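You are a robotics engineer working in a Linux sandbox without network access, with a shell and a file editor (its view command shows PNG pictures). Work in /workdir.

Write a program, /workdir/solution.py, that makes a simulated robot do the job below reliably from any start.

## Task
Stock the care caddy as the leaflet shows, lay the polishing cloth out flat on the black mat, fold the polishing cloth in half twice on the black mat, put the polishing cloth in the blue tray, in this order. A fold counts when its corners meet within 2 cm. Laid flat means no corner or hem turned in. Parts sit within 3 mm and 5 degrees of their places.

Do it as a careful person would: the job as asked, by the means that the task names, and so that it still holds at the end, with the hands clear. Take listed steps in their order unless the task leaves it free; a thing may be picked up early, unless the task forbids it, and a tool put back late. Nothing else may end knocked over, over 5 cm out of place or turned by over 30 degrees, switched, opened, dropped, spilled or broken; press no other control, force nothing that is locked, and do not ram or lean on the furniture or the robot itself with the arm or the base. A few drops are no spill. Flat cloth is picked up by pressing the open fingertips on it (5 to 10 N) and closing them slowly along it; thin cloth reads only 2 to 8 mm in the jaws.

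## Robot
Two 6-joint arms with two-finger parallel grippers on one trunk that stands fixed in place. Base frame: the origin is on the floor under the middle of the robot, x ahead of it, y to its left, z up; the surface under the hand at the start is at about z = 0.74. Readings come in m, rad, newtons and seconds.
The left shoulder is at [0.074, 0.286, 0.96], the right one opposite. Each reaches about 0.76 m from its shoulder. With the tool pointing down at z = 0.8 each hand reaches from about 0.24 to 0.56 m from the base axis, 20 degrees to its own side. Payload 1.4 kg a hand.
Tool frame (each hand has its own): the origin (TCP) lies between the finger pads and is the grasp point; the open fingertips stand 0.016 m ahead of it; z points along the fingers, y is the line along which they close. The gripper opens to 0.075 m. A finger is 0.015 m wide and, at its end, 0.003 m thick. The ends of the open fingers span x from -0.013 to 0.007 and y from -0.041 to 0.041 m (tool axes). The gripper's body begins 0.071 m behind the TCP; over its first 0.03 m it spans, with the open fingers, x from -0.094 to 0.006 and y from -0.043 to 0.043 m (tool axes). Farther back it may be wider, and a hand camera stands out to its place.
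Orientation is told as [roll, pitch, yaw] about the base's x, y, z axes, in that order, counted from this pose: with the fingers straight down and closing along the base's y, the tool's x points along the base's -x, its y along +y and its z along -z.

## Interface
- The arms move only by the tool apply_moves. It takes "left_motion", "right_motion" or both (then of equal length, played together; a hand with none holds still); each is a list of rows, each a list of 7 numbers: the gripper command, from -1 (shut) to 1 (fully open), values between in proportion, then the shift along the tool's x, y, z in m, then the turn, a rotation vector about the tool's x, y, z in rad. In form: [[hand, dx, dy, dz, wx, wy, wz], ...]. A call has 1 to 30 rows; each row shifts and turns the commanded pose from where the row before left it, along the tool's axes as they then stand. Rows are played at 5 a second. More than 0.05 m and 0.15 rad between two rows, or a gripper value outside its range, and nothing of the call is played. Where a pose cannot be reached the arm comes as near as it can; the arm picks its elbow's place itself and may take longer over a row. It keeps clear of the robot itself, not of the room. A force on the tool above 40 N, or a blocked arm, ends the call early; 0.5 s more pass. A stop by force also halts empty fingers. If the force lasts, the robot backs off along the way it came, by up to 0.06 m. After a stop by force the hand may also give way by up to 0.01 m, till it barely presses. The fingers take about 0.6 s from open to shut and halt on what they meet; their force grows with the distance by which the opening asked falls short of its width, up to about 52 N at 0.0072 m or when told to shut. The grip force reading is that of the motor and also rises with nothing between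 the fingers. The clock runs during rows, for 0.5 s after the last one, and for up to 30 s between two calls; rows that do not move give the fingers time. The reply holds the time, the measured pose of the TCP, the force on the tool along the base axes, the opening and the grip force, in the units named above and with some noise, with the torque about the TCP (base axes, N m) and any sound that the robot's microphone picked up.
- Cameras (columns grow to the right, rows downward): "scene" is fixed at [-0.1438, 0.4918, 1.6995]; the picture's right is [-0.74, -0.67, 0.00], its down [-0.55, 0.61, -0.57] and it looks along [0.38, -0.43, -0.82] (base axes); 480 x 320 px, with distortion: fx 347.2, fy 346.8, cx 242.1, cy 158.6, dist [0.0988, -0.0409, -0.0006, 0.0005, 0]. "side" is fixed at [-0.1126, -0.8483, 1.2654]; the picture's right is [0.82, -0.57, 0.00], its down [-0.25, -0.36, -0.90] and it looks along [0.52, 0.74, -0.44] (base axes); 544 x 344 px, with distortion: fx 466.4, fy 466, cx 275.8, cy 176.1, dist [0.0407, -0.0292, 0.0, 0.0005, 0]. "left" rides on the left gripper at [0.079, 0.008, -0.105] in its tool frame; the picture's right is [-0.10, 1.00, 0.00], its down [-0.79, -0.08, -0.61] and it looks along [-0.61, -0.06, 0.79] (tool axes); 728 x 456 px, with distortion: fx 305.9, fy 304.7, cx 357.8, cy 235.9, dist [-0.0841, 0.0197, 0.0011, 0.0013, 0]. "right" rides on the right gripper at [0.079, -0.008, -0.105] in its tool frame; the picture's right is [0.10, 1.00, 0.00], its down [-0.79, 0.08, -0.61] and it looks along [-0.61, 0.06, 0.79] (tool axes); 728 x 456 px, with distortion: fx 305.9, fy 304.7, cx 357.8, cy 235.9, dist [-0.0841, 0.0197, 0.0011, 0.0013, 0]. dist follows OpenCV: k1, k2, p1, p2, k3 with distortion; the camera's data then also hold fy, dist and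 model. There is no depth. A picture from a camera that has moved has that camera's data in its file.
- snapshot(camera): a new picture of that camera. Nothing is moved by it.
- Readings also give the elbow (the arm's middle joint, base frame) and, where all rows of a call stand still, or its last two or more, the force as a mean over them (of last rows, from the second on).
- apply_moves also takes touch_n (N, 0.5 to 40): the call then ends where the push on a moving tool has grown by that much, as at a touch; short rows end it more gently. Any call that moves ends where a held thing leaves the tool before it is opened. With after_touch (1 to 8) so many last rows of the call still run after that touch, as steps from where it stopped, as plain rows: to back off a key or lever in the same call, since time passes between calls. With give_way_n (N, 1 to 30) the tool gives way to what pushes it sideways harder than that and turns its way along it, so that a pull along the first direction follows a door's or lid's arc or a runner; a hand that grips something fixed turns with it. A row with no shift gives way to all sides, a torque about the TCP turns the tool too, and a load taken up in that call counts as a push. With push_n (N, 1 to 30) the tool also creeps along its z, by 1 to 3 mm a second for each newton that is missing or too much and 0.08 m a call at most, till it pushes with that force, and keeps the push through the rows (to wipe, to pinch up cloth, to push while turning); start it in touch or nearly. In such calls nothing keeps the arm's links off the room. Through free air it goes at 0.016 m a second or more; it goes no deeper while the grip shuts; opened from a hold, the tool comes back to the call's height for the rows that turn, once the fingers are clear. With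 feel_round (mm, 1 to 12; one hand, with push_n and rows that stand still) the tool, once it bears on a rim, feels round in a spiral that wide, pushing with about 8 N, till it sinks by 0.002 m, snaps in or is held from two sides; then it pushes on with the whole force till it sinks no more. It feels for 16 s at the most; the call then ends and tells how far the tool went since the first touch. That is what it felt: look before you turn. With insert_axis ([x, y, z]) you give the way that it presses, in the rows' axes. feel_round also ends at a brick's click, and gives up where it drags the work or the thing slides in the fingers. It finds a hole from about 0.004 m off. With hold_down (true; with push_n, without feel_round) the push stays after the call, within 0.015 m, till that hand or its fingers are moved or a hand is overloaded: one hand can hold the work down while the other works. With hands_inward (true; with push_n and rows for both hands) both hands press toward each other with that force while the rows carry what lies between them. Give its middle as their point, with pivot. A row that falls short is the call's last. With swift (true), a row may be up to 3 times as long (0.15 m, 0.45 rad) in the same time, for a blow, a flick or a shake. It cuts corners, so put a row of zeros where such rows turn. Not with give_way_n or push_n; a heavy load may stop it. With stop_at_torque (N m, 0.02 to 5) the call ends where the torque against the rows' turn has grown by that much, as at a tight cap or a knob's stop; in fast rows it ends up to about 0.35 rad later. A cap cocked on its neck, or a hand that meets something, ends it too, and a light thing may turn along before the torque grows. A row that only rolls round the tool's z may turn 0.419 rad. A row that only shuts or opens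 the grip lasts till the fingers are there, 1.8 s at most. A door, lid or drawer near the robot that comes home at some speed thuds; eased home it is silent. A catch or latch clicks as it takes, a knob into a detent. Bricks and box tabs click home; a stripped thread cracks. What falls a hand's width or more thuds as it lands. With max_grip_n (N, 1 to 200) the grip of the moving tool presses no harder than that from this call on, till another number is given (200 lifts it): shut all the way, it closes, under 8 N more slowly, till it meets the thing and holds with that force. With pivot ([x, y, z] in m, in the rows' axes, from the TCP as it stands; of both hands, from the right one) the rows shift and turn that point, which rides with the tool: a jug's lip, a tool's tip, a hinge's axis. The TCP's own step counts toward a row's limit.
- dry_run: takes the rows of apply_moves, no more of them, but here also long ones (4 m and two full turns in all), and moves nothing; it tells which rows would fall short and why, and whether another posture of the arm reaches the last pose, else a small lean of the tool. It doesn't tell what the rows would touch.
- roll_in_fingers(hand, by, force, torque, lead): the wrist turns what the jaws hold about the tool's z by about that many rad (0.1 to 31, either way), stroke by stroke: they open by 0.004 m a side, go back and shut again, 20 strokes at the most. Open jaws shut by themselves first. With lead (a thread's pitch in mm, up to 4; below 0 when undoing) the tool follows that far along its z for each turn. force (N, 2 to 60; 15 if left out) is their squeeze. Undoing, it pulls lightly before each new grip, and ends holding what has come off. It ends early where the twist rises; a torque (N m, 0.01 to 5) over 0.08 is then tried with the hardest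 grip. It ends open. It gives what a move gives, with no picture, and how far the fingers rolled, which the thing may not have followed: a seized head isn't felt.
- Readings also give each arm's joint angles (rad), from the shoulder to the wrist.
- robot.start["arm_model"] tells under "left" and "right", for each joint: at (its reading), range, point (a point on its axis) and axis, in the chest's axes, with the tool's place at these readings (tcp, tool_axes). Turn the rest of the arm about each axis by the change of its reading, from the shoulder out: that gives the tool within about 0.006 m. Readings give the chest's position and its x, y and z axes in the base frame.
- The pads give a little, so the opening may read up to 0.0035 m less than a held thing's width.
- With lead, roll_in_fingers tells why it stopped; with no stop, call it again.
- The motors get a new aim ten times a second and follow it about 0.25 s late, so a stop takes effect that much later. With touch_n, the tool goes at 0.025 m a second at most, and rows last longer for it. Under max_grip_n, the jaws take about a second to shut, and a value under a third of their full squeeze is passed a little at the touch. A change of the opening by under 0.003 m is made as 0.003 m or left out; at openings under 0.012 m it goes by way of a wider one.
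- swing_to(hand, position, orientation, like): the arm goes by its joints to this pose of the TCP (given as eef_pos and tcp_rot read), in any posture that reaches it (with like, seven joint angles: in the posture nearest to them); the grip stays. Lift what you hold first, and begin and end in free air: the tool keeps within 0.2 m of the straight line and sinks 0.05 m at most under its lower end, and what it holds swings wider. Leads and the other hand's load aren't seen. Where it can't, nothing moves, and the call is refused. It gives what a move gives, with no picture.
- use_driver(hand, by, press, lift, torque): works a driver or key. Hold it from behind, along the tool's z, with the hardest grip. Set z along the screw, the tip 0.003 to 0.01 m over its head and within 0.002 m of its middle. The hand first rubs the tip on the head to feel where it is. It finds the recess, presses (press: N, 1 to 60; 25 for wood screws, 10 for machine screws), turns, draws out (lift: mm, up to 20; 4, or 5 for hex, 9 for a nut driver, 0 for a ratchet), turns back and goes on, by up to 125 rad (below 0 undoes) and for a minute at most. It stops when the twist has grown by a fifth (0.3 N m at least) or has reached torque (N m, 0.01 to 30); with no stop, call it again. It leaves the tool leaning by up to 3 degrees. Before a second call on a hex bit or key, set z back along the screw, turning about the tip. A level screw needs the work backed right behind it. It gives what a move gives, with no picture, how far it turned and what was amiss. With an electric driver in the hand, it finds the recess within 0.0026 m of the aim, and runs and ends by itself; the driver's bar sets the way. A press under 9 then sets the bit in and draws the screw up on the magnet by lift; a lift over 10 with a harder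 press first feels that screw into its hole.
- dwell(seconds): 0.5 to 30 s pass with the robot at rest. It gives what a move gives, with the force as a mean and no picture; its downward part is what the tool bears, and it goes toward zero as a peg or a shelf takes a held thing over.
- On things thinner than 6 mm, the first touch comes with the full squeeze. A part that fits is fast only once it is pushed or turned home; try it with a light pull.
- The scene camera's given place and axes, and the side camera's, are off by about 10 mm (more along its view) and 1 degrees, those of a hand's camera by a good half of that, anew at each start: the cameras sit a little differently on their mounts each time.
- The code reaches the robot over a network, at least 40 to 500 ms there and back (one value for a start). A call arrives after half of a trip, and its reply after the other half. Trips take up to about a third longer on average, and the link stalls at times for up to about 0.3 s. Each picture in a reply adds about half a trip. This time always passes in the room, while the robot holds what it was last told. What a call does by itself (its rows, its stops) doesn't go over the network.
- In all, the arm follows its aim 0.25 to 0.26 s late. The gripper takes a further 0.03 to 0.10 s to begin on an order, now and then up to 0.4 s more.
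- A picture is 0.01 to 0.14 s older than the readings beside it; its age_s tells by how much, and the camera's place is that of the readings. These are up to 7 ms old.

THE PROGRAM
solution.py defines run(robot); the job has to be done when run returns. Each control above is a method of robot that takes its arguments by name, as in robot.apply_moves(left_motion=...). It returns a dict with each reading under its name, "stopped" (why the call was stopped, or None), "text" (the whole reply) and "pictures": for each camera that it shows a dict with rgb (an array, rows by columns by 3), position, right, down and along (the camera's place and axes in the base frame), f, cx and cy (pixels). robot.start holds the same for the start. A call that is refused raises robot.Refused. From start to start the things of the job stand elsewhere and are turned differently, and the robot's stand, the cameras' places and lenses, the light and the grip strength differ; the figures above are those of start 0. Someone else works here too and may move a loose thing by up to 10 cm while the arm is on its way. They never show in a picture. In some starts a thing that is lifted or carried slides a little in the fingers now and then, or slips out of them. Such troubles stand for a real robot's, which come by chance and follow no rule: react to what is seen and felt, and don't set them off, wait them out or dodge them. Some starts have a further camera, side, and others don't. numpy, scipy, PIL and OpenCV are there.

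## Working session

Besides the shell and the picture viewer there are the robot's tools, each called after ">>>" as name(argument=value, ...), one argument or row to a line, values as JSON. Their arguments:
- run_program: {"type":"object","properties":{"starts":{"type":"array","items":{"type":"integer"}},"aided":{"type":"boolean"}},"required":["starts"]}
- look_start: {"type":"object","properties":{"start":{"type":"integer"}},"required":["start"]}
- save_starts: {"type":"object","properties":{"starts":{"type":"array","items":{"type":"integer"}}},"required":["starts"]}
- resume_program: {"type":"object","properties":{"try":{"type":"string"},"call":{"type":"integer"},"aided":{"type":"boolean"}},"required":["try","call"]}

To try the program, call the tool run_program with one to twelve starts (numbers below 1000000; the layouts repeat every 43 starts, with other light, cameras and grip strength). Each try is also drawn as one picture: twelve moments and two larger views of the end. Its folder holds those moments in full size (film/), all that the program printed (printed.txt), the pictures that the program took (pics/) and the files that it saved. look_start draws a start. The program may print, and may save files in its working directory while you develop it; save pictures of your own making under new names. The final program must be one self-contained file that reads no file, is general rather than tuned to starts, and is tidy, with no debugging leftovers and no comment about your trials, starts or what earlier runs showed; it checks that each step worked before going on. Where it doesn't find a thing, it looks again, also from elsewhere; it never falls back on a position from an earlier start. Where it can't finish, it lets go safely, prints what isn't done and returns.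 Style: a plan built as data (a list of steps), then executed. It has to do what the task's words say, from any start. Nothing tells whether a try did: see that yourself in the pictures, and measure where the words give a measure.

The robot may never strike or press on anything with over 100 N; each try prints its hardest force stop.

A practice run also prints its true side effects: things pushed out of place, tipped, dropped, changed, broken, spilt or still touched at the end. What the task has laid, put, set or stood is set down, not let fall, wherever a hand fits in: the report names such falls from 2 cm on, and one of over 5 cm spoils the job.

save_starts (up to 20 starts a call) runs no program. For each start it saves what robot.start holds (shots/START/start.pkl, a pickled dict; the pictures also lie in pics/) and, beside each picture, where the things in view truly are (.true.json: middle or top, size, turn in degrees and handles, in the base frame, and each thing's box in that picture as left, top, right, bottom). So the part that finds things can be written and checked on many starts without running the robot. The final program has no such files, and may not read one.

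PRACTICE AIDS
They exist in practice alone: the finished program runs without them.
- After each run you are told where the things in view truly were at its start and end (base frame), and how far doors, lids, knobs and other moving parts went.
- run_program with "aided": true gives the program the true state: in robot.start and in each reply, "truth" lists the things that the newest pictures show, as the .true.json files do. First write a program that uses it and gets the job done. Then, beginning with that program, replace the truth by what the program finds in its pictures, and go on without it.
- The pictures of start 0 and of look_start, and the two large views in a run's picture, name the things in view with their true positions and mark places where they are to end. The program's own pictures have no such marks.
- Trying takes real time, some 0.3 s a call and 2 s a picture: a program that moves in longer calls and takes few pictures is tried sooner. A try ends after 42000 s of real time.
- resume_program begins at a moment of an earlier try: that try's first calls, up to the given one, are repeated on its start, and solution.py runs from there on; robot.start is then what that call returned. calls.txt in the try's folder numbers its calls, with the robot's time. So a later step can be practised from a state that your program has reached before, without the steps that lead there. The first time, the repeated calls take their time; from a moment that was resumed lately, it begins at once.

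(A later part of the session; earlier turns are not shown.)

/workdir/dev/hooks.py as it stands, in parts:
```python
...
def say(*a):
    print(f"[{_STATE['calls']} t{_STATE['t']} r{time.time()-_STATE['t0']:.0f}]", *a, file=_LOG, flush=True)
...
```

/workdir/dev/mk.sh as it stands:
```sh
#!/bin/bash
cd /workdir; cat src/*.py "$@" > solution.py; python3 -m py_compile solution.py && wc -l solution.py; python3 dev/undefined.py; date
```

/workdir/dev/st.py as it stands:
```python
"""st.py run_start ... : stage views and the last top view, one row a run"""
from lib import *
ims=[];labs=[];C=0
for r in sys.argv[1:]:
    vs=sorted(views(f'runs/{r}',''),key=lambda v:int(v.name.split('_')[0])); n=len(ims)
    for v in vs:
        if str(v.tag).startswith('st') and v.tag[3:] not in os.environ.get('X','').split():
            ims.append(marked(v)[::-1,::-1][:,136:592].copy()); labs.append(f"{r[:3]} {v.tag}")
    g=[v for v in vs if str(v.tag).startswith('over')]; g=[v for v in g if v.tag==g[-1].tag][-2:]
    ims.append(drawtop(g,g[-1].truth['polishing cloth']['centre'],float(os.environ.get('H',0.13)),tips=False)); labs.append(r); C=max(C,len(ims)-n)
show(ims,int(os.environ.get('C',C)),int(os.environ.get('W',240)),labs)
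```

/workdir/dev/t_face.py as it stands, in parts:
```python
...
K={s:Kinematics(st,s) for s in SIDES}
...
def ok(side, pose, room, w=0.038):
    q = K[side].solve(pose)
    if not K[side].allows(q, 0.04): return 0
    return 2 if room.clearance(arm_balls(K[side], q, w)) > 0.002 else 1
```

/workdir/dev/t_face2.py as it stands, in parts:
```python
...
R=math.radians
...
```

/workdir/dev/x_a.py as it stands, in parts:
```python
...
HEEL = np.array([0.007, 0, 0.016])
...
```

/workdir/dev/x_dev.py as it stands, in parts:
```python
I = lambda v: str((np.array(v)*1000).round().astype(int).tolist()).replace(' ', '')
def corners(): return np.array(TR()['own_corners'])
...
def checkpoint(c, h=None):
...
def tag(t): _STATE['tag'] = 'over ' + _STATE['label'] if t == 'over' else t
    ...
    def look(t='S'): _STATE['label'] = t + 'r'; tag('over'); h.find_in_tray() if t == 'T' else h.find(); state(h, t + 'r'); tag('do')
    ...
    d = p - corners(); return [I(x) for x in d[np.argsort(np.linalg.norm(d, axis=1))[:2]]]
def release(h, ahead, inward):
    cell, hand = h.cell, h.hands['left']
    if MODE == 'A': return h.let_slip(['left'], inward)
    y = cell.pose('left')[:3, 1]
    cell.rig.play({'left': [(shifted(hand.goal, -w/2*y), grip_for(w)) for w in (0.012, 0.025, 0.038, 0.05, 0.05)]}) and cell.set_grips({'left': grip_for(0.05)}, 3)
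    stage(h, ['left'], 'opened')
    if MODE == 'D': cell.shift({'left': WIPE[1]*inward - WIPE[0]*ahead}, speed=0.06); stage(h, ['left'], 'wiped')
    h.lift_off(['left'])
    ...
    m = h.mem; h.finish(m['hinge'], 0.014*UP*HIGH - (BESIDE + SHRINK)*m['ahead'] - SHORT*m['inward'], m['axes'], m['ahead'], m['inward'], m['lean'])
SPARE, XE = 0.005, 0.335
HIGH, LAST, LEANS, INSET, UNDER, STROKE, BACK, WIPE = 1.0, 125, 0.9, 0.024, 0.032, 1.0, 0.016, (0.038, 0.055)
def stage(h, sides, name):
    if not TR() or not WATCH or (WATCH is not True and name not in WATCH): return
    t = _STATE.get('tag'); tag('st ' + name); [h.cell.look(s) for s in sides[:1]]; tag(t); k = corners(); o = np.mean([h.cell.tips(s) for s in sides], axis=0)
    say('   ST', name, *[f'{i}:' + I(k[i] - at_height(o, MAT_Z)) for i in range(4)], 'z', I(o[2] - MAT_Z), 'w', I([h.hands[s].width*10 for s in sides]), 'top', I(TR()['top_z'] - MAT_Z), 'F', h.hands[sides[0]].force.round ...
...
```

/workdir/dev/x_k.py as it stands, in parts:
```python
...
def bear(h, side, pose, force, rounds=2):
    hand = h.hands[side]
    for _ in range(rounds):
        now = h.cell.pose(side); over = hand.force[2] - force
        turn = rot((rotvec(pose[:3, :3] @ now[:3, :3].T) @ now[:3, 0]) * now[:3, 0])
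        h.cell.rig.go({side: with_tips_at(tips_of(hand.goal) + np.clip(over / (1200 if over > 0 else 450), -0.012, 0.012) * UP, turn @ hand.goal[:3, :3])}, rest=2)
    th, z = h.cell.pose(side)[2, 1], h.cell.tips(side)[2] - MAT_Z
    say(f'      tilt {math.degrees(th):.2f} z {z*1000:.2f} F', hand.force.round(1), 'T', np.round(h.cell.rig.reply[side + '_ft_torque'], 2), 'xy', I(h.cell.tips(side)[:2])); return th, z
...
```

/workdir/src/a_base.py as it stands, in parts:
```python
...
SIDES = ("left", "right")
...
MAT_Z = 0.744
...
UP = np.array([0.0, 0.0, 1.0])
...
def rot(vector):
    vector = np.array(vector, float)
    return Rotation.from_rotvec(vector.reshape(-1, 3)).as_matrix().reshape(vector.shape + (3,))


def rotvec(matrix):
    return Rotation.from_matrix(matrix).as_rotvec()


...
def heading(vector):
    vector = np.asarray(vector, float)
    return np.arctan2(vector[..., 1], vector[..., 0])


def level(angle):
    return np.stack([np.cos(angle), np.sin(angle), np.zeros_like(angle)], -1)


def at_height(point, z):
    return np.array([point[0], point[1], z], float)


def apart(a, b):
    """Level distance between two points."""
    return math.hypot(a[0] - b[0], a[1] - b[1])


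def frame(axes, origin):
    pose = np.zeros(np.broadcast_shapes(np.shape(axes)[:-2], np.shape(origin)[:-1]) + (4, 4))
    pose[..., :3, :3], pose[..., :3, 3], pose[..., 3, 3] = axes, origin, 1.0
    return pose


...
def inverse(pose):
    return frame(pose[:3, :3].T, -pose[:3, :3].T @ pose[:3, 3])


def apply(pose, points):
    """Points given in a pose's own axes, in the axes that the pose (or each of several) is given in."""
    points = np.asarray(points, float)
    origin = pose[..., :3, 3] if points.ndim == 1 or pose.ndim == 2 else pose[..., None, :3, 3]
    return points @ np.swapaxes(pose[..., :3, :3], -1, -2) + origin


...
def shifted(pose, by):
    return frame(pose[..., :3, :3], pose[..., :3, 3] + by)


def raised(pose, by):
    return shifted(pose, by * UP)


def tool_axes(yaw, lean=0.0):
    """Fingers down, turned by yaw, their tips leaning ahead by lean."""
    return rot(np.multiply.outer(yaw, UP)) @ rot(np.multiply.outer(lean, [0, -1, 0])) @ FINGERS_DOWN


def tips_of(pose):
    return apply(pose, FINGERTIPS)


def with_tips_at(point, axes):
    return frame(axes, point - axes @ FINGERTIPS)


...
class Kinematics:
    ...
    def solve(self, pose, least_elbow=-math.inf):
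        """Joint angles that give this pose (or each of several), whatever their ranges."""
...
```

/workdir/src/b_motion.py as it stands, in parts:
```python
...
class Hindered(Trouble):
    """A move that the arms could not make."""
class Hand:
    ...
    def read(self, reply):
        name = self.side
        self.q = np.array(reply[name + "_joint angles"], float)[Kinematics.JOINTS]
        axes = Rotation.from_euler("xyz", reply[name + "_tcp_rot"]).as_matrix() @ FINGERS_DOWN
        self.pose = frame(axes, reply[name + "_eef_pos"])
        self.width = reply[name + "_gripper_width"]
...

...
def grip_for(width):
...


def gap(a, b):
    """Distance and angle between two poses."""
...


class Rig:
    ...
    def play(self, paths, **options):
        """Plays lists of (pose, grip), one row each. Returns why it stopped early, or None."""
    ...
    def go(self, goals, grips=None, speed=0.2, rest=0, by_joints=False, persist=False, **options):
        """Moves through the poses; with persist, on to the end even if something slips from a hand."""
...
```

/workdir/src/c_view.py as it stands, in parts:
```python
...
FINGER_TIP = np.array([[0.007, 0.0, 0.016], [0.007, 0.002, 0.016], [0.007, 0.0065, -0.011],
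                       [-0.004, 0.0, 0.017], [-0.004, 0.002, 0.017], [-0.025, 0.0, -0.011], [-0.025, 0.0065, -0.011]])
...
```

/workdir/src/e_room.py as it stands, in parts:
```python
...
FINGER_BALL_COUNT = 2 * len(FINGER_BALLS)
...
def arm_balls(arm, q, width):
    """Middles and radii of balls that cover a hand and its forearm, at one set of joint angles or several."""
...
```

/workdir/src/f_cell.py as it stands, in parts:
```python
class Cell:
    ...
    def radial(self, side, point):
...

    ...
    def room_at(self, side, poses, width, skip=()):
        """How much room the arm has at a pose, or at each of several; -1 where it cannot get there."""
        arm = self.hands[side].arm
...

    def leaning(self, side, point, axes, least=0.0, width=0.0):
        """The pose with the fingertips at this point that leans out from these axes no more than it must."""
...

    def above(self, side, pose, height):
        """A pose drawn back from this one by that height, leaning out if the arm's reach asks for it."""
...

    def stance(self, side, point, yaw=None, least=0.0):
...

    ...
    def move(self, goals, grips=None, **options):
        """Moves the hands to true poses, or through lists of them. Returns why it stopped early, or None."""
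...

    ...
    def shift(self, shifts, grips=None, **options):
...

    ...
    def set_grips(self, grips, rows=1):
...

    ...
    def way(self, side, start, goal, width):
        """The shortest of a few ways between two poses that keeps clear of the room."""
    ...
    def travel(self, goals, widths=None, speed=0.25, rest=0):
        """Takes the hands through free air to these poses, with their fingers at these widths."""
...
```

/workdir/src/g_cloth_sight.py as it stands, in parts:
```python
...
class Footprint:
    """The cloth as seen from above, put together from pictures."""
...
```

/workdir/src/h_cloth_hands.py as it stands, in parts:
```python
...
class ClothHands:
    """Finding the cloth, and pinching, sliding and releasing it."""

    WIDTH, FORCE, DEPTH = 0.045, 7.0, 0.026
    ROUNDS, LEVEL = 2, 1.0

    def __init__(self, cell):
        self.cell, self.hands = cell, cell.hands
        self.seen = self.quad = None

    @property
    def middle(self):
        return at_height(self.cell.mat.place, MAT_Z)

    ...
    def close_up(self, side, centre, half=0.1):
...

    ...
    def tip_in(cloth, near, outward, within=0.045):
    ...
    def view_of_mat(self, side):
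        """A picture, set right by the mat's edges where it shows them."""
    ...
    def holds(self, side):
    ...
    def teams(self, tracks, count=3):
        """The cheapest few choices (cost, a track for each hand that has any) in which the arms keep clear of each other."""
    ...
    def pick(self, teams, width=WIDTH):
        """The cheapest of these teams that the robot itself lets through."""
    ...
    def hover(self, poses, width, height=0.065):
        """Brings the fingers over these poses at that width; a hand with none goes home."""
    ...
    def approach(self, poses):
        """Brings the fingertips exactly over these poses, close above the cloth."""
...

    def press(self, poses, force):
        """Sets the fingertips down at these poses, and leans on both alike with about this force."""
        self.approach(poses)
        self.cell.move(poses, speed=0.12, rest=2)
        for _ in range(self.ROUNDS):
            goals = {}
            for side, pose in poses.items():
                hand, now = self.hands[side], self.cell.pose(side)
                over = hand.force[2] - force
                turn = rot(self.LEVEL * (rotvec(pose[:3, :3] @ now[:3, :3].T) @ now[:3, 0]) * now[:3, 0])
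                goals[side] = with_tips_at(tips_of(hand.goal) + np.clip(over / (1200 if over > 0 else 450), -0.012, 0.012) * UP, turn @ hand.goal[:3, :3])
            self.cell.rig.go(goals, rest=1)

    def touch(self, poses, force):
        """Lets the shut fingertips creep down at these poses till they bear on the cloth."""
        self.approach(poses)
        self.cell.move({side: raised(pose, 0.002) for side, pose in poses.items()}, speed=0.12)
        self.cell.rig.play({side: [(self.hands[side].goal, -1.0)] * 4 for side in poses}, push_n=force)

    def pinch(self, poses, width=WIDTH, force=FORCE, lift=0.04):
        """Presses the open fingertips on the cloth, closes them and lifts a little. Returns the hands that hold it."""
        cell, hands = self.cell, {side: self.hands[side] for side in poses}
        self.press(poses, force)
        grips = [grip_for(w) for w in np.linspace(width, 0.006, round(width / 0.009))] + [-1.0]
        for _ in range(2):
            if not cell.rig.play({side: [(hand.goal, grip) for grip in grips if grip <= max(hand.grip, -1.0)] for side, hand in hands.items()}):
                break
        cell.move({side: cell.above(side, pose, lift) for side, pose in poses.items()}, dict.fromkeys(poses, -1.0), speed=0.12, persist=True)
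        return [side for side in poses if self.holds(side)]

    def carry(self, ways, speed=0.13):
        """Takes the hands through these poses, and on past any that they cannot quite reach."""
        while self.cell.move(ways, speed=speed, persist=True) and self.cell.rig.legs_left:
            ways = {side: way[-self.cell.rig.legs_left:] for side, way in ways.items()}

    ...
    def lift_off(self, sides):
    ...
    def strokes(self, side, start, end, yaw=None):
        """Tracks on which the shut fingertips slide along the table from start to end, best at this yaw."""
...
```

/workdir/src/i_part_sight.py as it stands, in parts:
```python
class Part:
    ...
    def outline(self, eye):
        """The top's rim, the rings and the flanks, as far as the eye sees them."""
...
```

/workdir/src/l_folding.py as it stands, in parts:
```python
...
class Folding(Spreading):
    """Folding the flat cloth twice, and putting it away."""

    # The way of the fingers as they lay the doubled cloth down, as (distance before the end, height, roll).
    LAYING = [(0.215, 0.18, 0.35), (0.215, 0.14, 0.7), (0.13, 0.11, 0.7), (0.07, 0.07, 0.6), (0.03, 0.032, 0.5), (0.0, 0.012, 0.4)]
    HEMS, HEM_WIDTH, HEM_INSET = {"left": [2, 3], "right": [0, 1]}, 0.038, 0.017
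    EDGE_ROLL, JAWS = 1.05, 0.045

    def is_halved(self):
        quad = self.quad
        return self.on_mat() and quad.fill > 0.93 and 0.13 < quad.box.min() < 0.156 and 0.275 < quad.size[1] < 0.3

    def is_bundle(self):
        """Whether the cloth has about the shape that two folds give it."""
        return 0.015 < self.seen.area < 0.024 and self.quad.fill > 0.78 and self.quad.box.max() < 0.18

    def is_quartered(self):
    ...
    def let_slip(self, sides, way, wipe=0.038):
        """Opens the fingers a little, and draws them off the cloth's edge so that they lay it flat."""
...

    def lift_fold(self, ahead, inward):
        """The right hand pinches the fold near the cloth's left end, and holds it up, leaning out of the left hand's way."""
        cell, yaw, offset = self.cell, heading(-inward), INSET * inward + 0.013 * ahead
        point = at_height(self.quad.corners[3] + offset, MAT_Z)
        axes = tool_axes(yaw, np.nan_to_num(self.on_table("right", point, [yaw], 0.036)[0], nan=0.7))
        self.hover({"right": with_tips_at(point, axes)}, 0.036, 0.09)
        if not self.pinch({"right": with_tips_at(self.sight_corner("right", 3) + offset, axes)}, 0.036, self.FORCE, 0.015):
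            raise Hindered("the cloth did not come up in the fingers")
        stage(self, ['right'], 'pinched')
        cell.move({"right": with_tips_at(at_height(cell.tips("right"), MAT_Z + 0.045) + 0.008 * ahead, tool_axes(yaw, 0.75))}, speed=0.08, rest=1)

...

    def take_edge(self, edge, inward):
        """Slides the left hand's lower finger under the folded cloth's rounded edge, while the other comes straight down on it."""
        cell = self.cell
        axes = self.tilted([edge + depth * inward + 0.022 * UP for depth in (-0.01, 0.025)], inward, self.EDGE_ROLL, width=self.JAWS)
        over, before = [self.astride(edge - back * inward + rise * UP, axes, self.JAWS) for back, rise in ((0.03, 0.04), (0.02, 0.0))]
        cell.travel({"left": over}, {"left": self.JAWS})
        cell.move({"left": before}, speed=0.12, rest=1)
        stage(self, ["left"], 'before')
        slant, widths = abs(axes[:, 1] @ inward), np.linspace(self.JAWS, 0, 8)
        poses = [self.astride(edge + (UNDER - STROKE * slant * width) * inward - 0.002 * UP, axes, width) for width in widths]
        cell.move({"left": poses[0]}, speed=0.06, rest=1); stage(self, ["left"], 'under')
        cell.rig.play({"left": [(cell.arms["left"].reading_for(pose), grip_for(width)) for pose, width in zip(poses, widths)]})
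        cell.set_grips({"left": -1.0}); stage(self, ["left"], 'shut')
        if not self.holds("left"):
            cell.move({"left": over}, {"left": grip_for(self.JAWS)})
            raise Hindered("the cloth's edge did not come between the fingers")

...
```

```bash
cd /workdir && cat > dev/t_f2.py <<'EOF'
from t_face2 import *
Y=np.array([0,1.,0]); X=np.array([1.,0,0])
def rolled(axes,toward,roll): return rot(np.multiply.outer(roll,np.cross(toward,UP)))@axes
def gapb(a,b,wa=0.005,wb=0.04):
    A,B=arm_balls(K['left'],K['left'].solve(a),wa),arm_balls(K['right'],K['right'].solve(b),wb)
    d=np.linalg.norm(A[0][:,None]-B[0][None],axis=2)-A[1][:,None]-B[1]; i,j=np.unravel_index(d.argmin(),d.shape)
    return f'{1000*(d.min()-0.025):4.0f}({i-FINGER_BALL_COUNT:2},{j-FINGER_BALL_COUNT:2})'
for m in [(0.353,-0.12),(0.353,0.13)]:
    room=rooms[m]; xe=max(m[0]-0.135,0.335); cy=np.clip(0.04,m[1]-0.03,m[1]+0.03); print(m)
    near=np.array([xe-0.003,cy,MAT_Z]); far=near+0.132*X
    for ll in (-20,-10,0,8):
      for r in (48,56,64):
        P=with_tips_at(far+0.018*UP,rolled(tool_axes(0.,R(ll)),-Y,R(r)))
        print(ll,r,ok('left',P,room,0.01),ok('left',raised(P,0.16),room,0.01),*[gapb(P,with_tips_at(near,tool_axes(R(y),R(l)))) for y,l in ((0,0),(0,10),(0,22),(0,28),(-15,10),(-15,22),(15,22))])
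EOF
./py dev/t_f2.py | tail -26
```

```text
(0.353, -0.12)
-20 48 0 0    3(-17, 8)   23(-17, 8)   33(13, 8)   37(13, 8)   26(-17, 8)   41(13, 8)   28(13, 8)
-20 56 0 0   12(-17, 8)   33(-17, 8)   44(13, 8)   50(13, 8)   34(-20, 8)   52(13, 8)   40(13, 8)
-20 64 0 0   20(-20, 8)   41(-20, 8)   57(13, 8)   62(13, 8)   41(-20, 8)   59(-28,-4)   53(13, 8)
-10 48 2 0    6(13, 8)    6(13, 8)   14(13, 8)   20(13, 8)   21(13, 8)   20(13, 8)   11(13, 8)
-10 56 2 2   17(13, 8)   19(13, 8)   27(13, 8)   33(13, 8)   33(13, 5)   34(13, 8)   24(13, 8)
-10 64 2 2   27(-17, 8)   32(13, 8)   41(13, 8)   47(13, 8)   44(13, 5)   48(13, 8)   38(13, 8)
0 48 2 2   -4(13, 5)   -4(13, 8)   -2(13, 8)    3(13, 8)    5(13, 5)    6(13, 5)   -7(13, 8)
0 56 2 2    7(13, 5)   10(13, 8)   13(13, 8)   17(13, 8)   17(13, 5)   18(13, 5)    8(13, 8)
0 64 2 2   16( 0, 8)   23(13, 5)   28(13, 8)   31(13,-1)   29(13, 2)   31(13, 5)   23(13, 8)
8 48 2 2  -12(13, 5)  -14(13, 5)   -9(13, 8)   -8(13, 8)   -8(13, 2)   -8(13, 5)  -17(13, 8)
8 56 2 2   -2( 0, 8)   -1(13, 5)    4(13,-1)    6(13,-1)    3(13, 2)    5(13, 5)   -1(13, 8)
8 64 2 2    5( 0, 8)   11(13,-1)   13(13,-1)   15(13,-1)   14(13, 2)   16(13,-2)   11(13,-1)
(0.353, 0.13)
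-20 48 0 0   15(13, 8)   18(13, 8)   28(14,10)   34(14,10)   23(14,11)   19(14,11)   29(13, 8)
-20 56 0 0   24(-17, 8)   30(13, 8)   35(14,10)   40(14,10)   33(14,11)   27(14,11)   38(14, 8)
-20 64 0 0   21(-17, 8)   37(14,10)   40(14,10)   44(14, 8)   41(14,10)   34(14,10)   38(14, 8)
-10 48 2 2    6(13, 8)    6(13, 8)   14(13, 8)   20(13, 8)   21(13, 8)   20(13, 8)   11(13, 8)
-10 56 2 2   17(13, 8)   19(13, 8)   27(13, 8)   33(13, 8)   33(13, 5)   34(13, 8)   24(13, 8)
-10 64 2 2   27(-17, 8)   32(13, 8)   41(13, 8)   47(13, 8)   44(13, 5)   41(14,11)   38(13, 8)
0 48 2 2   -4(13, 5)   -4(13, 8)   -2(13, 8)    3(13, 8)    5(13, 5)    7(13, 5)   -7(13, 8)
0 56 2 2    7(13, 5)   10(13, 8)   13(13, 8)   17(13, 8)   17(13, 5)   18(13, 5)    8(13, 8)
0 64 2 2   16( 0, 8)   23(13, 5)   28(13, 8)   31(13,-1)   29(13, 2)   31(13, 5)   23(13, 8)
8 48 2 2  -12(13, 5)  -14(13, 5)   -9(13, 8)   -8(13, 8)   -8(13, 2)   -8(13, 5)  -17(13, 8)
8 56 2 2   -2( 0, 8)   -1(13, 5)    4(13,-1)    6(13,-1)    3(13, 2)    5(13, 5)   -1(13, 8)
8 64 2 2    5( 0, 8)   11(13,-1)   13(13,-1)   15(13,-1)   14(13, 2)   16(13,-2)   11(13,-1)
```

```bash
cd /workdir && cp -r src bak_src_158 && python3 - <<'EOF'
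import re
p='src/l_folding.py'; s=open(p).read()
a=s.index('    def lift_fold(self'); b=s.index('    def take_edge(self')
new='''    def set_back(self, ahead):
        """Draws the upper layer a little toward the fold, which bares a strip of the lower one at the far edge."""
        cell, start = self.cell, at_height(self.quad.middle - 0.02 * ahead, MAT_Z)
        track, = self.pick([team for side in SIDES for team in self.teams({side: self.strokes(side, start, start - 0.02 * ahead)})], 0.0)
        side = track.side
        self.hover({side: track.poses[0]}, 0.0, 0.035)
        self.touch({side: track.poses[0]}, 2.0)
        end = cell.tips(side) - STRIP * ahead; stage(self, [side], 'touched')
        for _ in range(5):
            short = (cell.tips(side) - end) @ ahead
            if short < 0.0015:
                break
            cell.shift({side: -min(short, 0.005) * ahead}, speed=0.03, push_n=2.0)
        say('   set back', side, I(cell.tips(side) - end)); self.lift_off([side]); stage(self, [side], 'set back')

    def edge_beyond(self, heel, ahead):
        """How far the cloth's far edge lies beyond the left fingers' heels, as they stand on it or next to it."""
        cloth = Footprint([self.cell.look("left")], heel, 0.06, heel[2], step=0.0005)
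        depth, aside = (cloth.outline[cloth.free] - heel).dot(np.column_stack([ahead, np.cross(UP, ahead)])).T
        near = (np.abs(aside) < 0.04) & (np.abs(depth) < 0.03)
        if near.sum() < 30:
            raise Hindered("the cloth is not where it was seen")
        say('      edge', I(np.percentile(depth[near], [5, 30, 50, 70, 95]) * 10))
        return np.percentile(depth[near], 30)

    def stand_on_edge(self, pose, ahead, inset):
        """Sets the left fingers' heels down lightly, again and again till they stand this far inside the edge and in line with the pose."""
        cell, hand, aim = self.cell, self.hands["left"], pose
        for _ in range(5):
            cell.move({"left": [raised(aim, 0.016), raised(aim, 0.005)]}, speed=0.1, rest=1)
            cell.rig.play({"left": [(hand.goal, hand.grip)] * 4}, push_n=2.0)
            heel = apply(cell.pose("left"), self.HEEL); tag('edge')
            deep, aside = self.edge_beyond(heel, ahead) - inset, (heel - apply(pose, self.HEEL)) @ np.cross(UP, ahead); tag('do')
            say('   stand', I(heel - apply(pose, self.HEEL)), 'deep', I(deep * 10), 'aside', I(aside * 10), 'tilt', I(cell.pose('left')[2, 1] - pose[2, 1]))
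            if abs(deep) < 0.0013 and abs(aside) < 0.0025:
                break
            cell.shift({"left": 0.01 * UP}, speed=0.1)
            aim = shifted(aim, 0.85 * (deep * ahead - aside * np.cross(UP, ahead)))

    def pinch_strip(self, far, near, ahead):
        """The left hand pinches the bare strip in its middle with the heels of its leaning fingers, and rolls out of the other's way."""
        cell, yaw = self.cell, heading(ahead)
        poses = [frame(axes, far - axes @ self.HEEL) for axes in tool_axes(yaw, np.radians([30, 34, 38, 42]))]
        pose = next((pose for pose in poses if cell.room_at("left", shifted(pose, 0.015 * level(cell.radial("left", far))), 0.04) > 0.002), None)
        if pose is None:
            raise Hindered("the hands cannot get at the cloth there")
        over = shifted(pose, 0.09 * UP - 0.04 * ahead)
        cell.travel({"left": over, "right": cell.stance("right", near + [0.0, -0.2, 0.14], yaw, 0.2)}, {"left": self.HEM_WIDTH, "right": self.WIDTH}, rest=1)
        tag('st hover'); view = self.view_of_mat("left"); tag('do')
        slip = view.mount @ inverse(view.pose) @ view.tool; say('   slip', I(tips_of(pose @ slip) - tips_of(pose)), I(rotvec((pose @ slip)[:3, :3] @ pose[:3, :3].T)))
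        pose = shifted(pose @ slip, -INSIDE * ahead)
        for inset in INSIDE + np.array([0.0, 0.003, 0.006]):
            self.stand_on_edge(pose, ahead, inset)
            self.bear({"left": pose}, self.FORCE); stage(self, ["left"], 'pressed')
            if self.gather({"left": pose}, self.HEM_WIDTH, 0.018):
                stage(self, ["left"], 'far')
                tips = cell.tips("left") + 0.007 * np.cross(UP, ahead)
                return cell.move({"left": with_tips_at(tips, rolled(tool_axes(yaw), np.cross(ahead, UP), self.ASIDE))}, speed=0.1, rest=1)
            cell.set_grips({"left": grip_for(self.HEM_WIDTH)}, 3); say('   missed')
        raise Hindered("the cloth did not come up in the fingers")

    def pinch_fold(self, near, ahead):
        """The right hand pinches the fold midway between its ends."""
        cell, left, axes = self.cell, np.cross(UP, ahead), tool_axes(heading(ahead), 0.37)
        for _ in range(2):
            cell.move({"right": with_tips_at(near + 0.065 * UP, axes)}, {"right": grip_for(self.WIDTH)}, rest=1)
            tag('st near'); cloth = self.close_up("right", near + 0.06 * ahead, 0.2); tag('do')
            ends = [self.tip_in(cloth, near + sign * 0.135 * left, sign * left - ahead) for sign in (-1, 1)]
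            middle = self.tip_in(cloth, np.mean(ends, axis=0) - 0.02 * ahead, -ahead, 0.06) if False else np.mean(ends, axis=0)
            depth, aside = (cloth.outline[cloth.free] - middle).dot(np.column_stack([ahead, left])).T
            edge = np.median(depth[(np.abs(np.abs(aside) - 0.025) < 0.012) & (np.abs(depth) < 0.045)])
            band = np.abs(depth - edge - 0.11) < 0.012
            say('   near', I(middle - near), 'edge', I(edge), 'ends', I(apart(*ends)), 'far ends', I([aside[band].min(), aside[band].max()]), 'hand', I(cell.tips('left') - middle))
            if self.pinch({"right": with_tips_at(at_height(middle + (edge + NEAR) * ahead, MAT_Z), axes)}, self.WIDTH, self.FORCE, 0.018):
                return
        raise Hindered("the cloth did not come up in the fingers")

    def fold_again(self):
        """Both hands lift the halved cloth by the middles of its long edges, and lay it down with the new fold toward the tray."""
        cell, ahead = self.cell, level(self.quad.yaw)
        far, near = [at_height(self.quad.corners[ends].mean(axis=0), MAT_Z) for ends in ([1, 2], [0, 3])]
        if STRIP: self.set_back(ahead)
        self.pinch_strip(far, near, ahead)
        self.mem = dict(near=near, ahead=ahead); checkpoint(self.cell, self); del self.mem; say('CK')
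        self.pinch_fold(near, ahead); stage(self, ['right'], 'pinched')
        self.mem = dict(near=near, ahead=ahead); checkpoint(self.cell, self); del self.mem; say('CK')
        self.lay_over()

    def lay_over(self):
        cell, left = self.cell, level(math.pi / 2)
        poses = {side: cell.pose(side) for side in SIDES}
        middle, span = np.mean([cell.tips(side) for side in SIDES], axis=0), cell.tips("left") - cell.tips("right")
        end = at_height([middle[0], np.clip(0.1, self.middle[1] - 0.01, self.middle[1] + 0.16)], MAT_Z)
        stations = [(at_height(middle, MAT_Z + rise), share) for rise, share in ((0.07, 0.0), (0.13, 0.0), (0.175, 0.5))]
        stations += [(end - min(back, RUN) * left + rise * UP, 1.0) for back, rise, _ in self.LAYING]
        ways = {}
        for side, pose in poses.items():
            turns = [rot(-share * heading(span) * UP) for _, share in stations]
            offset = self.hands[side].sign * (apart(span, np.zeros(3)) - SLACK) / 2 * level(heading(span))
            ways[side] = [cell.leaning(side, point + turn @ offset, rot(-share * self.quad.yaw * UP) @ pose[:3, :3], width=0.01) for (point, share), turn in zip(stations, turns)]
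            say('   ', side, [None if p is None else round(math.degrees(gap(p, pose)[1])) for p in ways[side]])
        if any(pose is None for way in ways.values() for pose in way):
            raise Hindered("the hands cannot get at the cloth there")
        for a, b in itertools.pairwise([0, 3, 9]): self.carry({s: w[a:b] for s, w in ways.items()}); stage(self, ['right'], f'lay{b}')
        self.let_slip(SIDES, left)

'''
s=s[:a]+new+s[b:]
s=s.replace("    EDGE_ROLL, JAWS = 1.05, 0.045\n","    EDGE_ROLL, JAWS = 1.05, 0.045\n    HEEL, ASIDE = FINGER_TIP[0], 0.96\n")
s=s.replace("            middle = self.tip_in(cloth, np.mean(ends, axis=0) - 0.02 * ahead, -ahead, 0.06) if False else np.mean(ends, axis=0)\n","            middle = np.mean(ends, axis=0)\n")
open(p,'w').write(s)
p='src/h_cloth_hands.py'; s=open(p).read()
old=s[s.index('    def press(self'):s.index('    def touch(self')]
new='''    def bear(self, poses, force):
        """Leans on both fingertips alike, with about this force."""
        for _ in range(2):
            goals = {}
            for side, pose in poses.items():
                hand, now = self.hands[side], self.cell.pose(side)
                over = hand.force[2] - force
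                turn = rot((rotvec(pose[:3, :3] @ now[:3, :3].T) @ now[:3, 0]) * now[:3, 0])
                goals[side] = with_tips_at(tips_of(hand.goal) + np.clip(over / (1200 if over > 0 else 450), -0.012, 0.012) * UP, turn @ hand.goal[:3, :3])
            self.cell.rig.go(goals, rest=1)

'''
s=s.replace(old,new)
old=s[s.index('    def pinch(self'):s.index('    def carry(self')]
new='''    def gather(self, poses, width, lift):
        """Closes the pressed fingers slowly along the cloth, and lifts them from these poses. Returns the hands that hold it."""
        cell, hands = self.cell, {side: self.hands[side] for side in poses}
        grips = [grip_for(w) for w in np.linspace(width, 0.006, round(width / 0.009))] + [-1.0]
        for _ in range(2):
            if not cell.rig.play({side: [(hand.goal, grip) for grip in grips if grip <= max(hand.grip, -1.0)] for side, hand in hands.items()}):
                break
        cell.move({side: cell.above(side, pose, lift) for side, pose in poses.items()}, dict.fromkeys(poses, -1.0), speed=0.12, persist=True)
        return [side for side in poses if self.holds(side)]

    def pinch(self, poses, width=WIDTH, force=FORCE, lift=0.04):
        """Presses the open fingertips on the cloth, closes them and lifts a little. Returns the hands that hold it."""
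        self.approach(poses)
        self.cell.move(poses, speed=0.12, rest=2)
        self.bear(poses, force)
        return self.gather(poses, width, lift)

'''
s=s.replace(old,new).replace("    ROUNDS, LEVEL = 2, 1.0\n","")
open(p,'w').write(s)
p='dev/x_dev.py'; s=open(p).read()
a=s.index('def release(h'); b=s.index('SPARE, XE')
s=s[:a]+s[b:]
s=s.replace("SPARE, XE = 0.005, 0.335","SPARE, XE = 0.0, 0.335\nSTRIP, INSIDE, NEAR, SLACK, RUN = 0.007, 0.0045, 0.011, 0.003, 0.18")
open(p,'w').write(s)
EOF
grep -n "self.press(\|ROUNDS\|LEVEL" src/*.py dev/x_h.py dev/x_v.py; sed -n 1,200p src/a_base.py | grep -n -A8 "def tool_axes\|def with_tips_at\|def tips_of\|def apart\|def at_height"; cat dev/x_h.py dev/x_v.py dev/x_smoke.py; dev/mk.sh dev/hooks.py dev/x_dev.py
```

```text
54:def at_height(point, z):
55-    return np.array([point[0], point[1], z], float)
56-
57-
58:def apart(a, b):
59-    """Level distance between two points."""
60-    return math.hypot(a[0] - b[0], a[1] - b[1])
61-
62-
63-def frame(axes, origin):
64-    pose = np.zeros(np.broadcast_shapes(np.shape(axes)[:-2], np.shape(origin)[:-1]) + (4, 4))
65-    pose[..., :3, :3], pose[..., :3, 3], pose[..., 3, 3] = axes, origin, 1.0
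66-    return pose
--
96:def tool_axes(yaw, lean=0.0):
97-    """Fingers down, turned by yaw, their tips leaning ahead by lean."""
98-    return rot(np.multiply.outer(yaw, UP)) @ rot(np.multiply.outer(lean, [0, -1, 0])) @ FINGERS_DOWN
99-
100-
101:def tips_of(pose):
102-    return apply(pose, FINGERTIPS)
103-
104-
105:def with_tips_at(point, axes):
106-    return frame(axes, point - axes @ FINGERTIPS)
107-
108-
109-def blend(a, b, share):
110-    turn = rot(np.multiply.outer(share, rotvec(a[:3, :3].T @ b[:3, :3])))
111-    return frame(a[:3, :3] @ turn, a[:3, 3] + np.multiply.outer(share, b[:3, 3] - a[:3, 3]))
112-
113-
class Late(BaseException): pass
_begin = begin
def begin(step):
    if time.time() - _STATE['t0'] > LIMIT: raise Late()
    _begin(step)
def once(step, action, mishaps):
    begin(step)
    try: action()
    except mishaps as m: say('MISHAP', m, short_trace() if not isinstance(m, Trouble) else ''); step.put_down()
    tag('over'); step.look(); after(step)
def cycles(robot):
    cell = Cell(robot); plan, mishaps = make_plan(cell), (Trouble, robot.Refused, ValueError, IndexError)
    first_step(plan); h = _STATE['cloth']; start = int(os.getcwd().split('start')[-1])
    try:
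        carry_out(plan[6], mishaps); n = 0
        while time.time() - _STATE['t0'] < AGAIN or n == 0:
            if not carry_out(plan[7], mishaps): break
            if not carry_out(plan[8], mishaps): say('F1 FAILED'); continue
            second(h, plan, mishaps, start, n); n += 1
    except Late: say('LATE')
_run = cycles
def second(h, plan, mishaps, start, n):
    say('   quartered', carry_out(plan[9], mishaps))
    if h.is_bundle(): say('   in tray', carry_out(plan[10], mishaps))
WATCH = ['taken', 'placed', 'shut']
LIMIT, AGAIN = 3300, 1900
def smoke(robot):
    cell = Cell(robot); plan = make_plan(cell); global _WORDS; _WORDS = ['cloth']; first_step(plan); h = _STATE['cloth']
    def put(c, a, b):
        _STATE['fake'] = np.array(c[:2]) + np.array([[-a, -b], [a, -b], [a, b], [-a, b]]); tag('over'); h.find(); say(I(h.quad.size), I(h.quad.middle))
    h.find_tray = lambda: None; m = h.best_place(); put(m, .143, .143); h.fold_once()
    c = [max(h.middle[0] - 0.135, 0.31) + 0.06, m[1]]; put(c, .073, .143); h.fold_again()
    put([c[0], c[1] - 0.07], .073, .073); h.put_away(); say('OK')
_run = smoke
2943 solution.py
undefined: []
unknown self attrs: ['__dict__']
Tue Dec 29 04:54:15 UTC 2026
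```

```bash
cd /workdir && python3 - <<'EOF'
p='src/l_folding.py'; s=open(p).read()
s=s.replace('''        for _ in range(5):
            cell.move({"left": [raised(aim, 0.016), raised(aim, 0.005)]}, speed=0.1, rest=1)
''','''        for again in range(5):
            way = [raised(hand.goal, 0.012)] * bool(again) + [raised(aim, 0.016), raised(aim, 0.005)]
            cell.rig.go({"left": way[:-2]}) if again else None
            cell.move({"left": way[-2:]}, speed=0.1, rest=1)
''').replace('''            cell.shift({"left": 0.01 * UP}, speed=0.1)
            aim =''','''            aim =''')
s=s.replace('''            way = [raised(hand.goal, 0.012)] * bool(again) + [raised(aim, 0.016), raised(aim, 0.005)]
            cell.rig.go({"left": way[:-2]}) if again else None
            cell.move({"left": way[-2:]}, speed=0.1, rest=1)
''','''            way = [raised(cell.pose("left"), 0.012)] * bool(again) + [raised(aim, 0.016), raised(aim, 0.005)]
            cell.move({"left": way}, speed=0.1, rest=1)
''')
open(p,'w').write(s)
EOF
dev/mk.sh dev/hooks.py dev/x_dev.py; echo "159 118_start5 123 look();knob(WATCH=False);h.fold_once();knob(WATCH=True);look('F');h.fold_again();look('G')" >> dev/resume.txt
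```

```text
2943 solution.py
undefined: []
unknown self attrs: ['__dict__']
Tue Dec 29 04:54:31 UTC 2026
```

>>> resume_program(
  try="118_start5",
  call=123,
  aided=true,
)

```text
start 5: the program ran to its end; ended at 361 s after 78 calls; force stops 0; side effects: none; picture: runs/159_start5/film.png
truly, at the start (base frame, m): floor oil bottle middle [0.219, -0.456, 0.79], turned -174.0 degrees; beeswax jar middle [0.288, -0.432, 0.76], turned 9.0 degrees; felt buffer middle [0.3, -0.551, 0.764], turned -9.0 degrees; light stain pot middle [0.24, -0.352, 0.763], turned -49.0 degrees; dark stain pot middle [0.279, -0.297, 0.763], turned -172.0 degrees; polishing cloth middle [0.47, 0.301, 0.76], its own corners [[0.431, 0.285, 0.741], [0.487, 0.192, 0.741], [0.421, 0.252, 0.747], [0.538, 0.385, 0.743]], 22% lying open; black mat top [0.353, -0.07, 0.744], turned -90.0 degrees; tray top [0.283, 0.285, 0.744], turned -92.0 degrees; care caddy middle [0.423, -0.395, 0.753], turned -90.0 degrees; blue tray middle [0.283, 0.285, 0.75], turned -92.0 degrees; leaflet middle [0.679, -0.193, 0.873], turned -100.0 degrees
truly, at the end (base frame, m): floor oil bottle middle [0.219, -0.456, 0.79], turned -174.0 degrees; beeswax jar middle [0.288, -0.432, 0.76], turned 9.0 degrees; felt buffer middle [0.3, -0.551, 0.764], turned -9.0 degrees; light stain pot middle [0.24, -0.352, 0.763], turned -49.0 degrees; dark stain pot middle [0.279, -0.297, 0.763], turned -172.0 degrees; polishing cloth middle [0.39, 0.048, 0.749], its own corners [[0.438, -0.018, 0.777], [0.451, -0.022, 0.759], [0.443, -0.005, 0.762], [0.433, -0.008, 0.765]], 27% lying open; black mat top [0.353, -0.07, 0.744], turned -90.0 degrees; tray top [0.283, 0.285, 0.744], turned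 -92.0 degrees; blue tray middle [0.283, 0.285, 0.75], turned -92.0 degrees; care caddy middle [0.423, -0.395, 0.753], turned -90.0 degrees
```

```bash
cd /workdir; cat runs/159_start5/log.txt | cut -c1-260; C=5 W=330 H=0.14 ./py dev/st.py 159_start5
```

```text
[126 t233.7 r10] STATE Sr open 0.99 area 0.0807 sides [286,285,279,281] fill 0.968 dent 4 yaw -1 off [7,-1] miss [0,4,1,2] blunt [3,4,3,2] true [-13,7,9,-6] z [1,1,1,1]
[146 t270.8 r182] STATE Fr open 0.52 area 0.0424 sides [146,289,144,290] fill 0.988 dent 1 yaw -1 box [147,291] mat 1 MEET {21:8,30:2} z [7,1,3,8] xy [[52,-148],[62,137],[54,137],[50,-149]]
[153 t283.2 r218]    ST touched 0:[71,-149,7] 1:[81,136,1] 2:[73,136,3] 3:[69,-150,8] z 5 w [0] top 13 F [-0. -1.  3.]
[155 t286.4 r231]    set back left [1,-2,1]
[157 t287.7 r238]    ST set back 0:[75,-150,8] 1:[86,132,1] 2:[78,132,3] 3:[74,-151,8] z 63 w [0] top 13 F [ 1. -1. -0.]
[159 t291.7 r243]    slip [1,-1,1] [-2,-2,8]
[162 t296.7 r254]       edge [-12,-2,0,1,5]
[162 t296.7 r254]    stand [-1,2,2] deep -47 aside 21 tilt 8
[165 t301.1 r273]       edge [-7,-1,1,4,11]
[165 t301.1 r273]    stand [-3,0,3] deep -46 aside -4 tilt 5
[168 t305.4 r293]       edge [94,104,105,106,124]
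[168 t305.4 r293]    stand [-11,0,3] deep 59 aside 0 tilt 5
[171 t309.7 r312]       edge [-116,59,71,74,86]
[171 t309.7 r312]    stand [-7,0,3] deep 14 aside 4 tilt 5
[174 t314.1 r331]       edge [-254,53,55,56,81]
[174 t314.1 r331]    stand [-4,-1,2] deep 8 aside -15 tilt 0
[177 t317.6 r351]    ST pressed 0:[-23,-144,7] 1:[-1,141,1] 2:[-8,139,3] 3:[-23,-143,8] z 6 w [379] top 13 F [-2.  2.  6.]
[180 t322.1 r379]    ST far 0:[7,-127,5] 1:[14,121,1] 2:[7,124,2] 3:[6,-128,7] z 9 w [22] top 24 F [ 1. -1. -1.]
[181 t326.0 r401] CK
[183 t328.4 r415]    near [30,15,3] edge -17 ends 283 far ends [-126,132] hand [109,-8,6]
[191 t340.4 r502]    ST pinched 0:[106,-131,5] 1:[131,104,1] 2:[123,108,2] 3:[111,-120,7] z 18 w [27] top 37 F [ 1.  0. -0.]
[191 t340.4 r502] CK
[191 t340.4 r502]     left [0, 0, 0, 1, 1, 1, 1, 1, 1]
[191 t340.4 r503]     right [0, 0, 0, 1, 1, 1, 1, 1, 1]
[193 t343.8 r525]    ST lay3 0:[87,-42,48] 1:[98,-26,41] 2:[84,3,36] 3:[81,-69,79] z 174 w [27] top 185 F [-1. -1. -0.]
[195 t348.7 r557]    ST lay9 0:[100,-131,25] 1:[103,-117,17] 2:[96,-100,19] 3:[87,-122,24] z 19 w [27] top 37 F [-1. -2.  4.]
[201 t359.1 r594] STATE Gr open 0.27 area 0.0217 sides [155,140,145,154] fill 0.914 dent 8 yaw 4 box [155,153] mat 0 at [[-3,-5,33],[10,-9,15],[2,8,18],[-8,5,21]] MAX 24 xy 23
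[201 t359.1 r594] END
```

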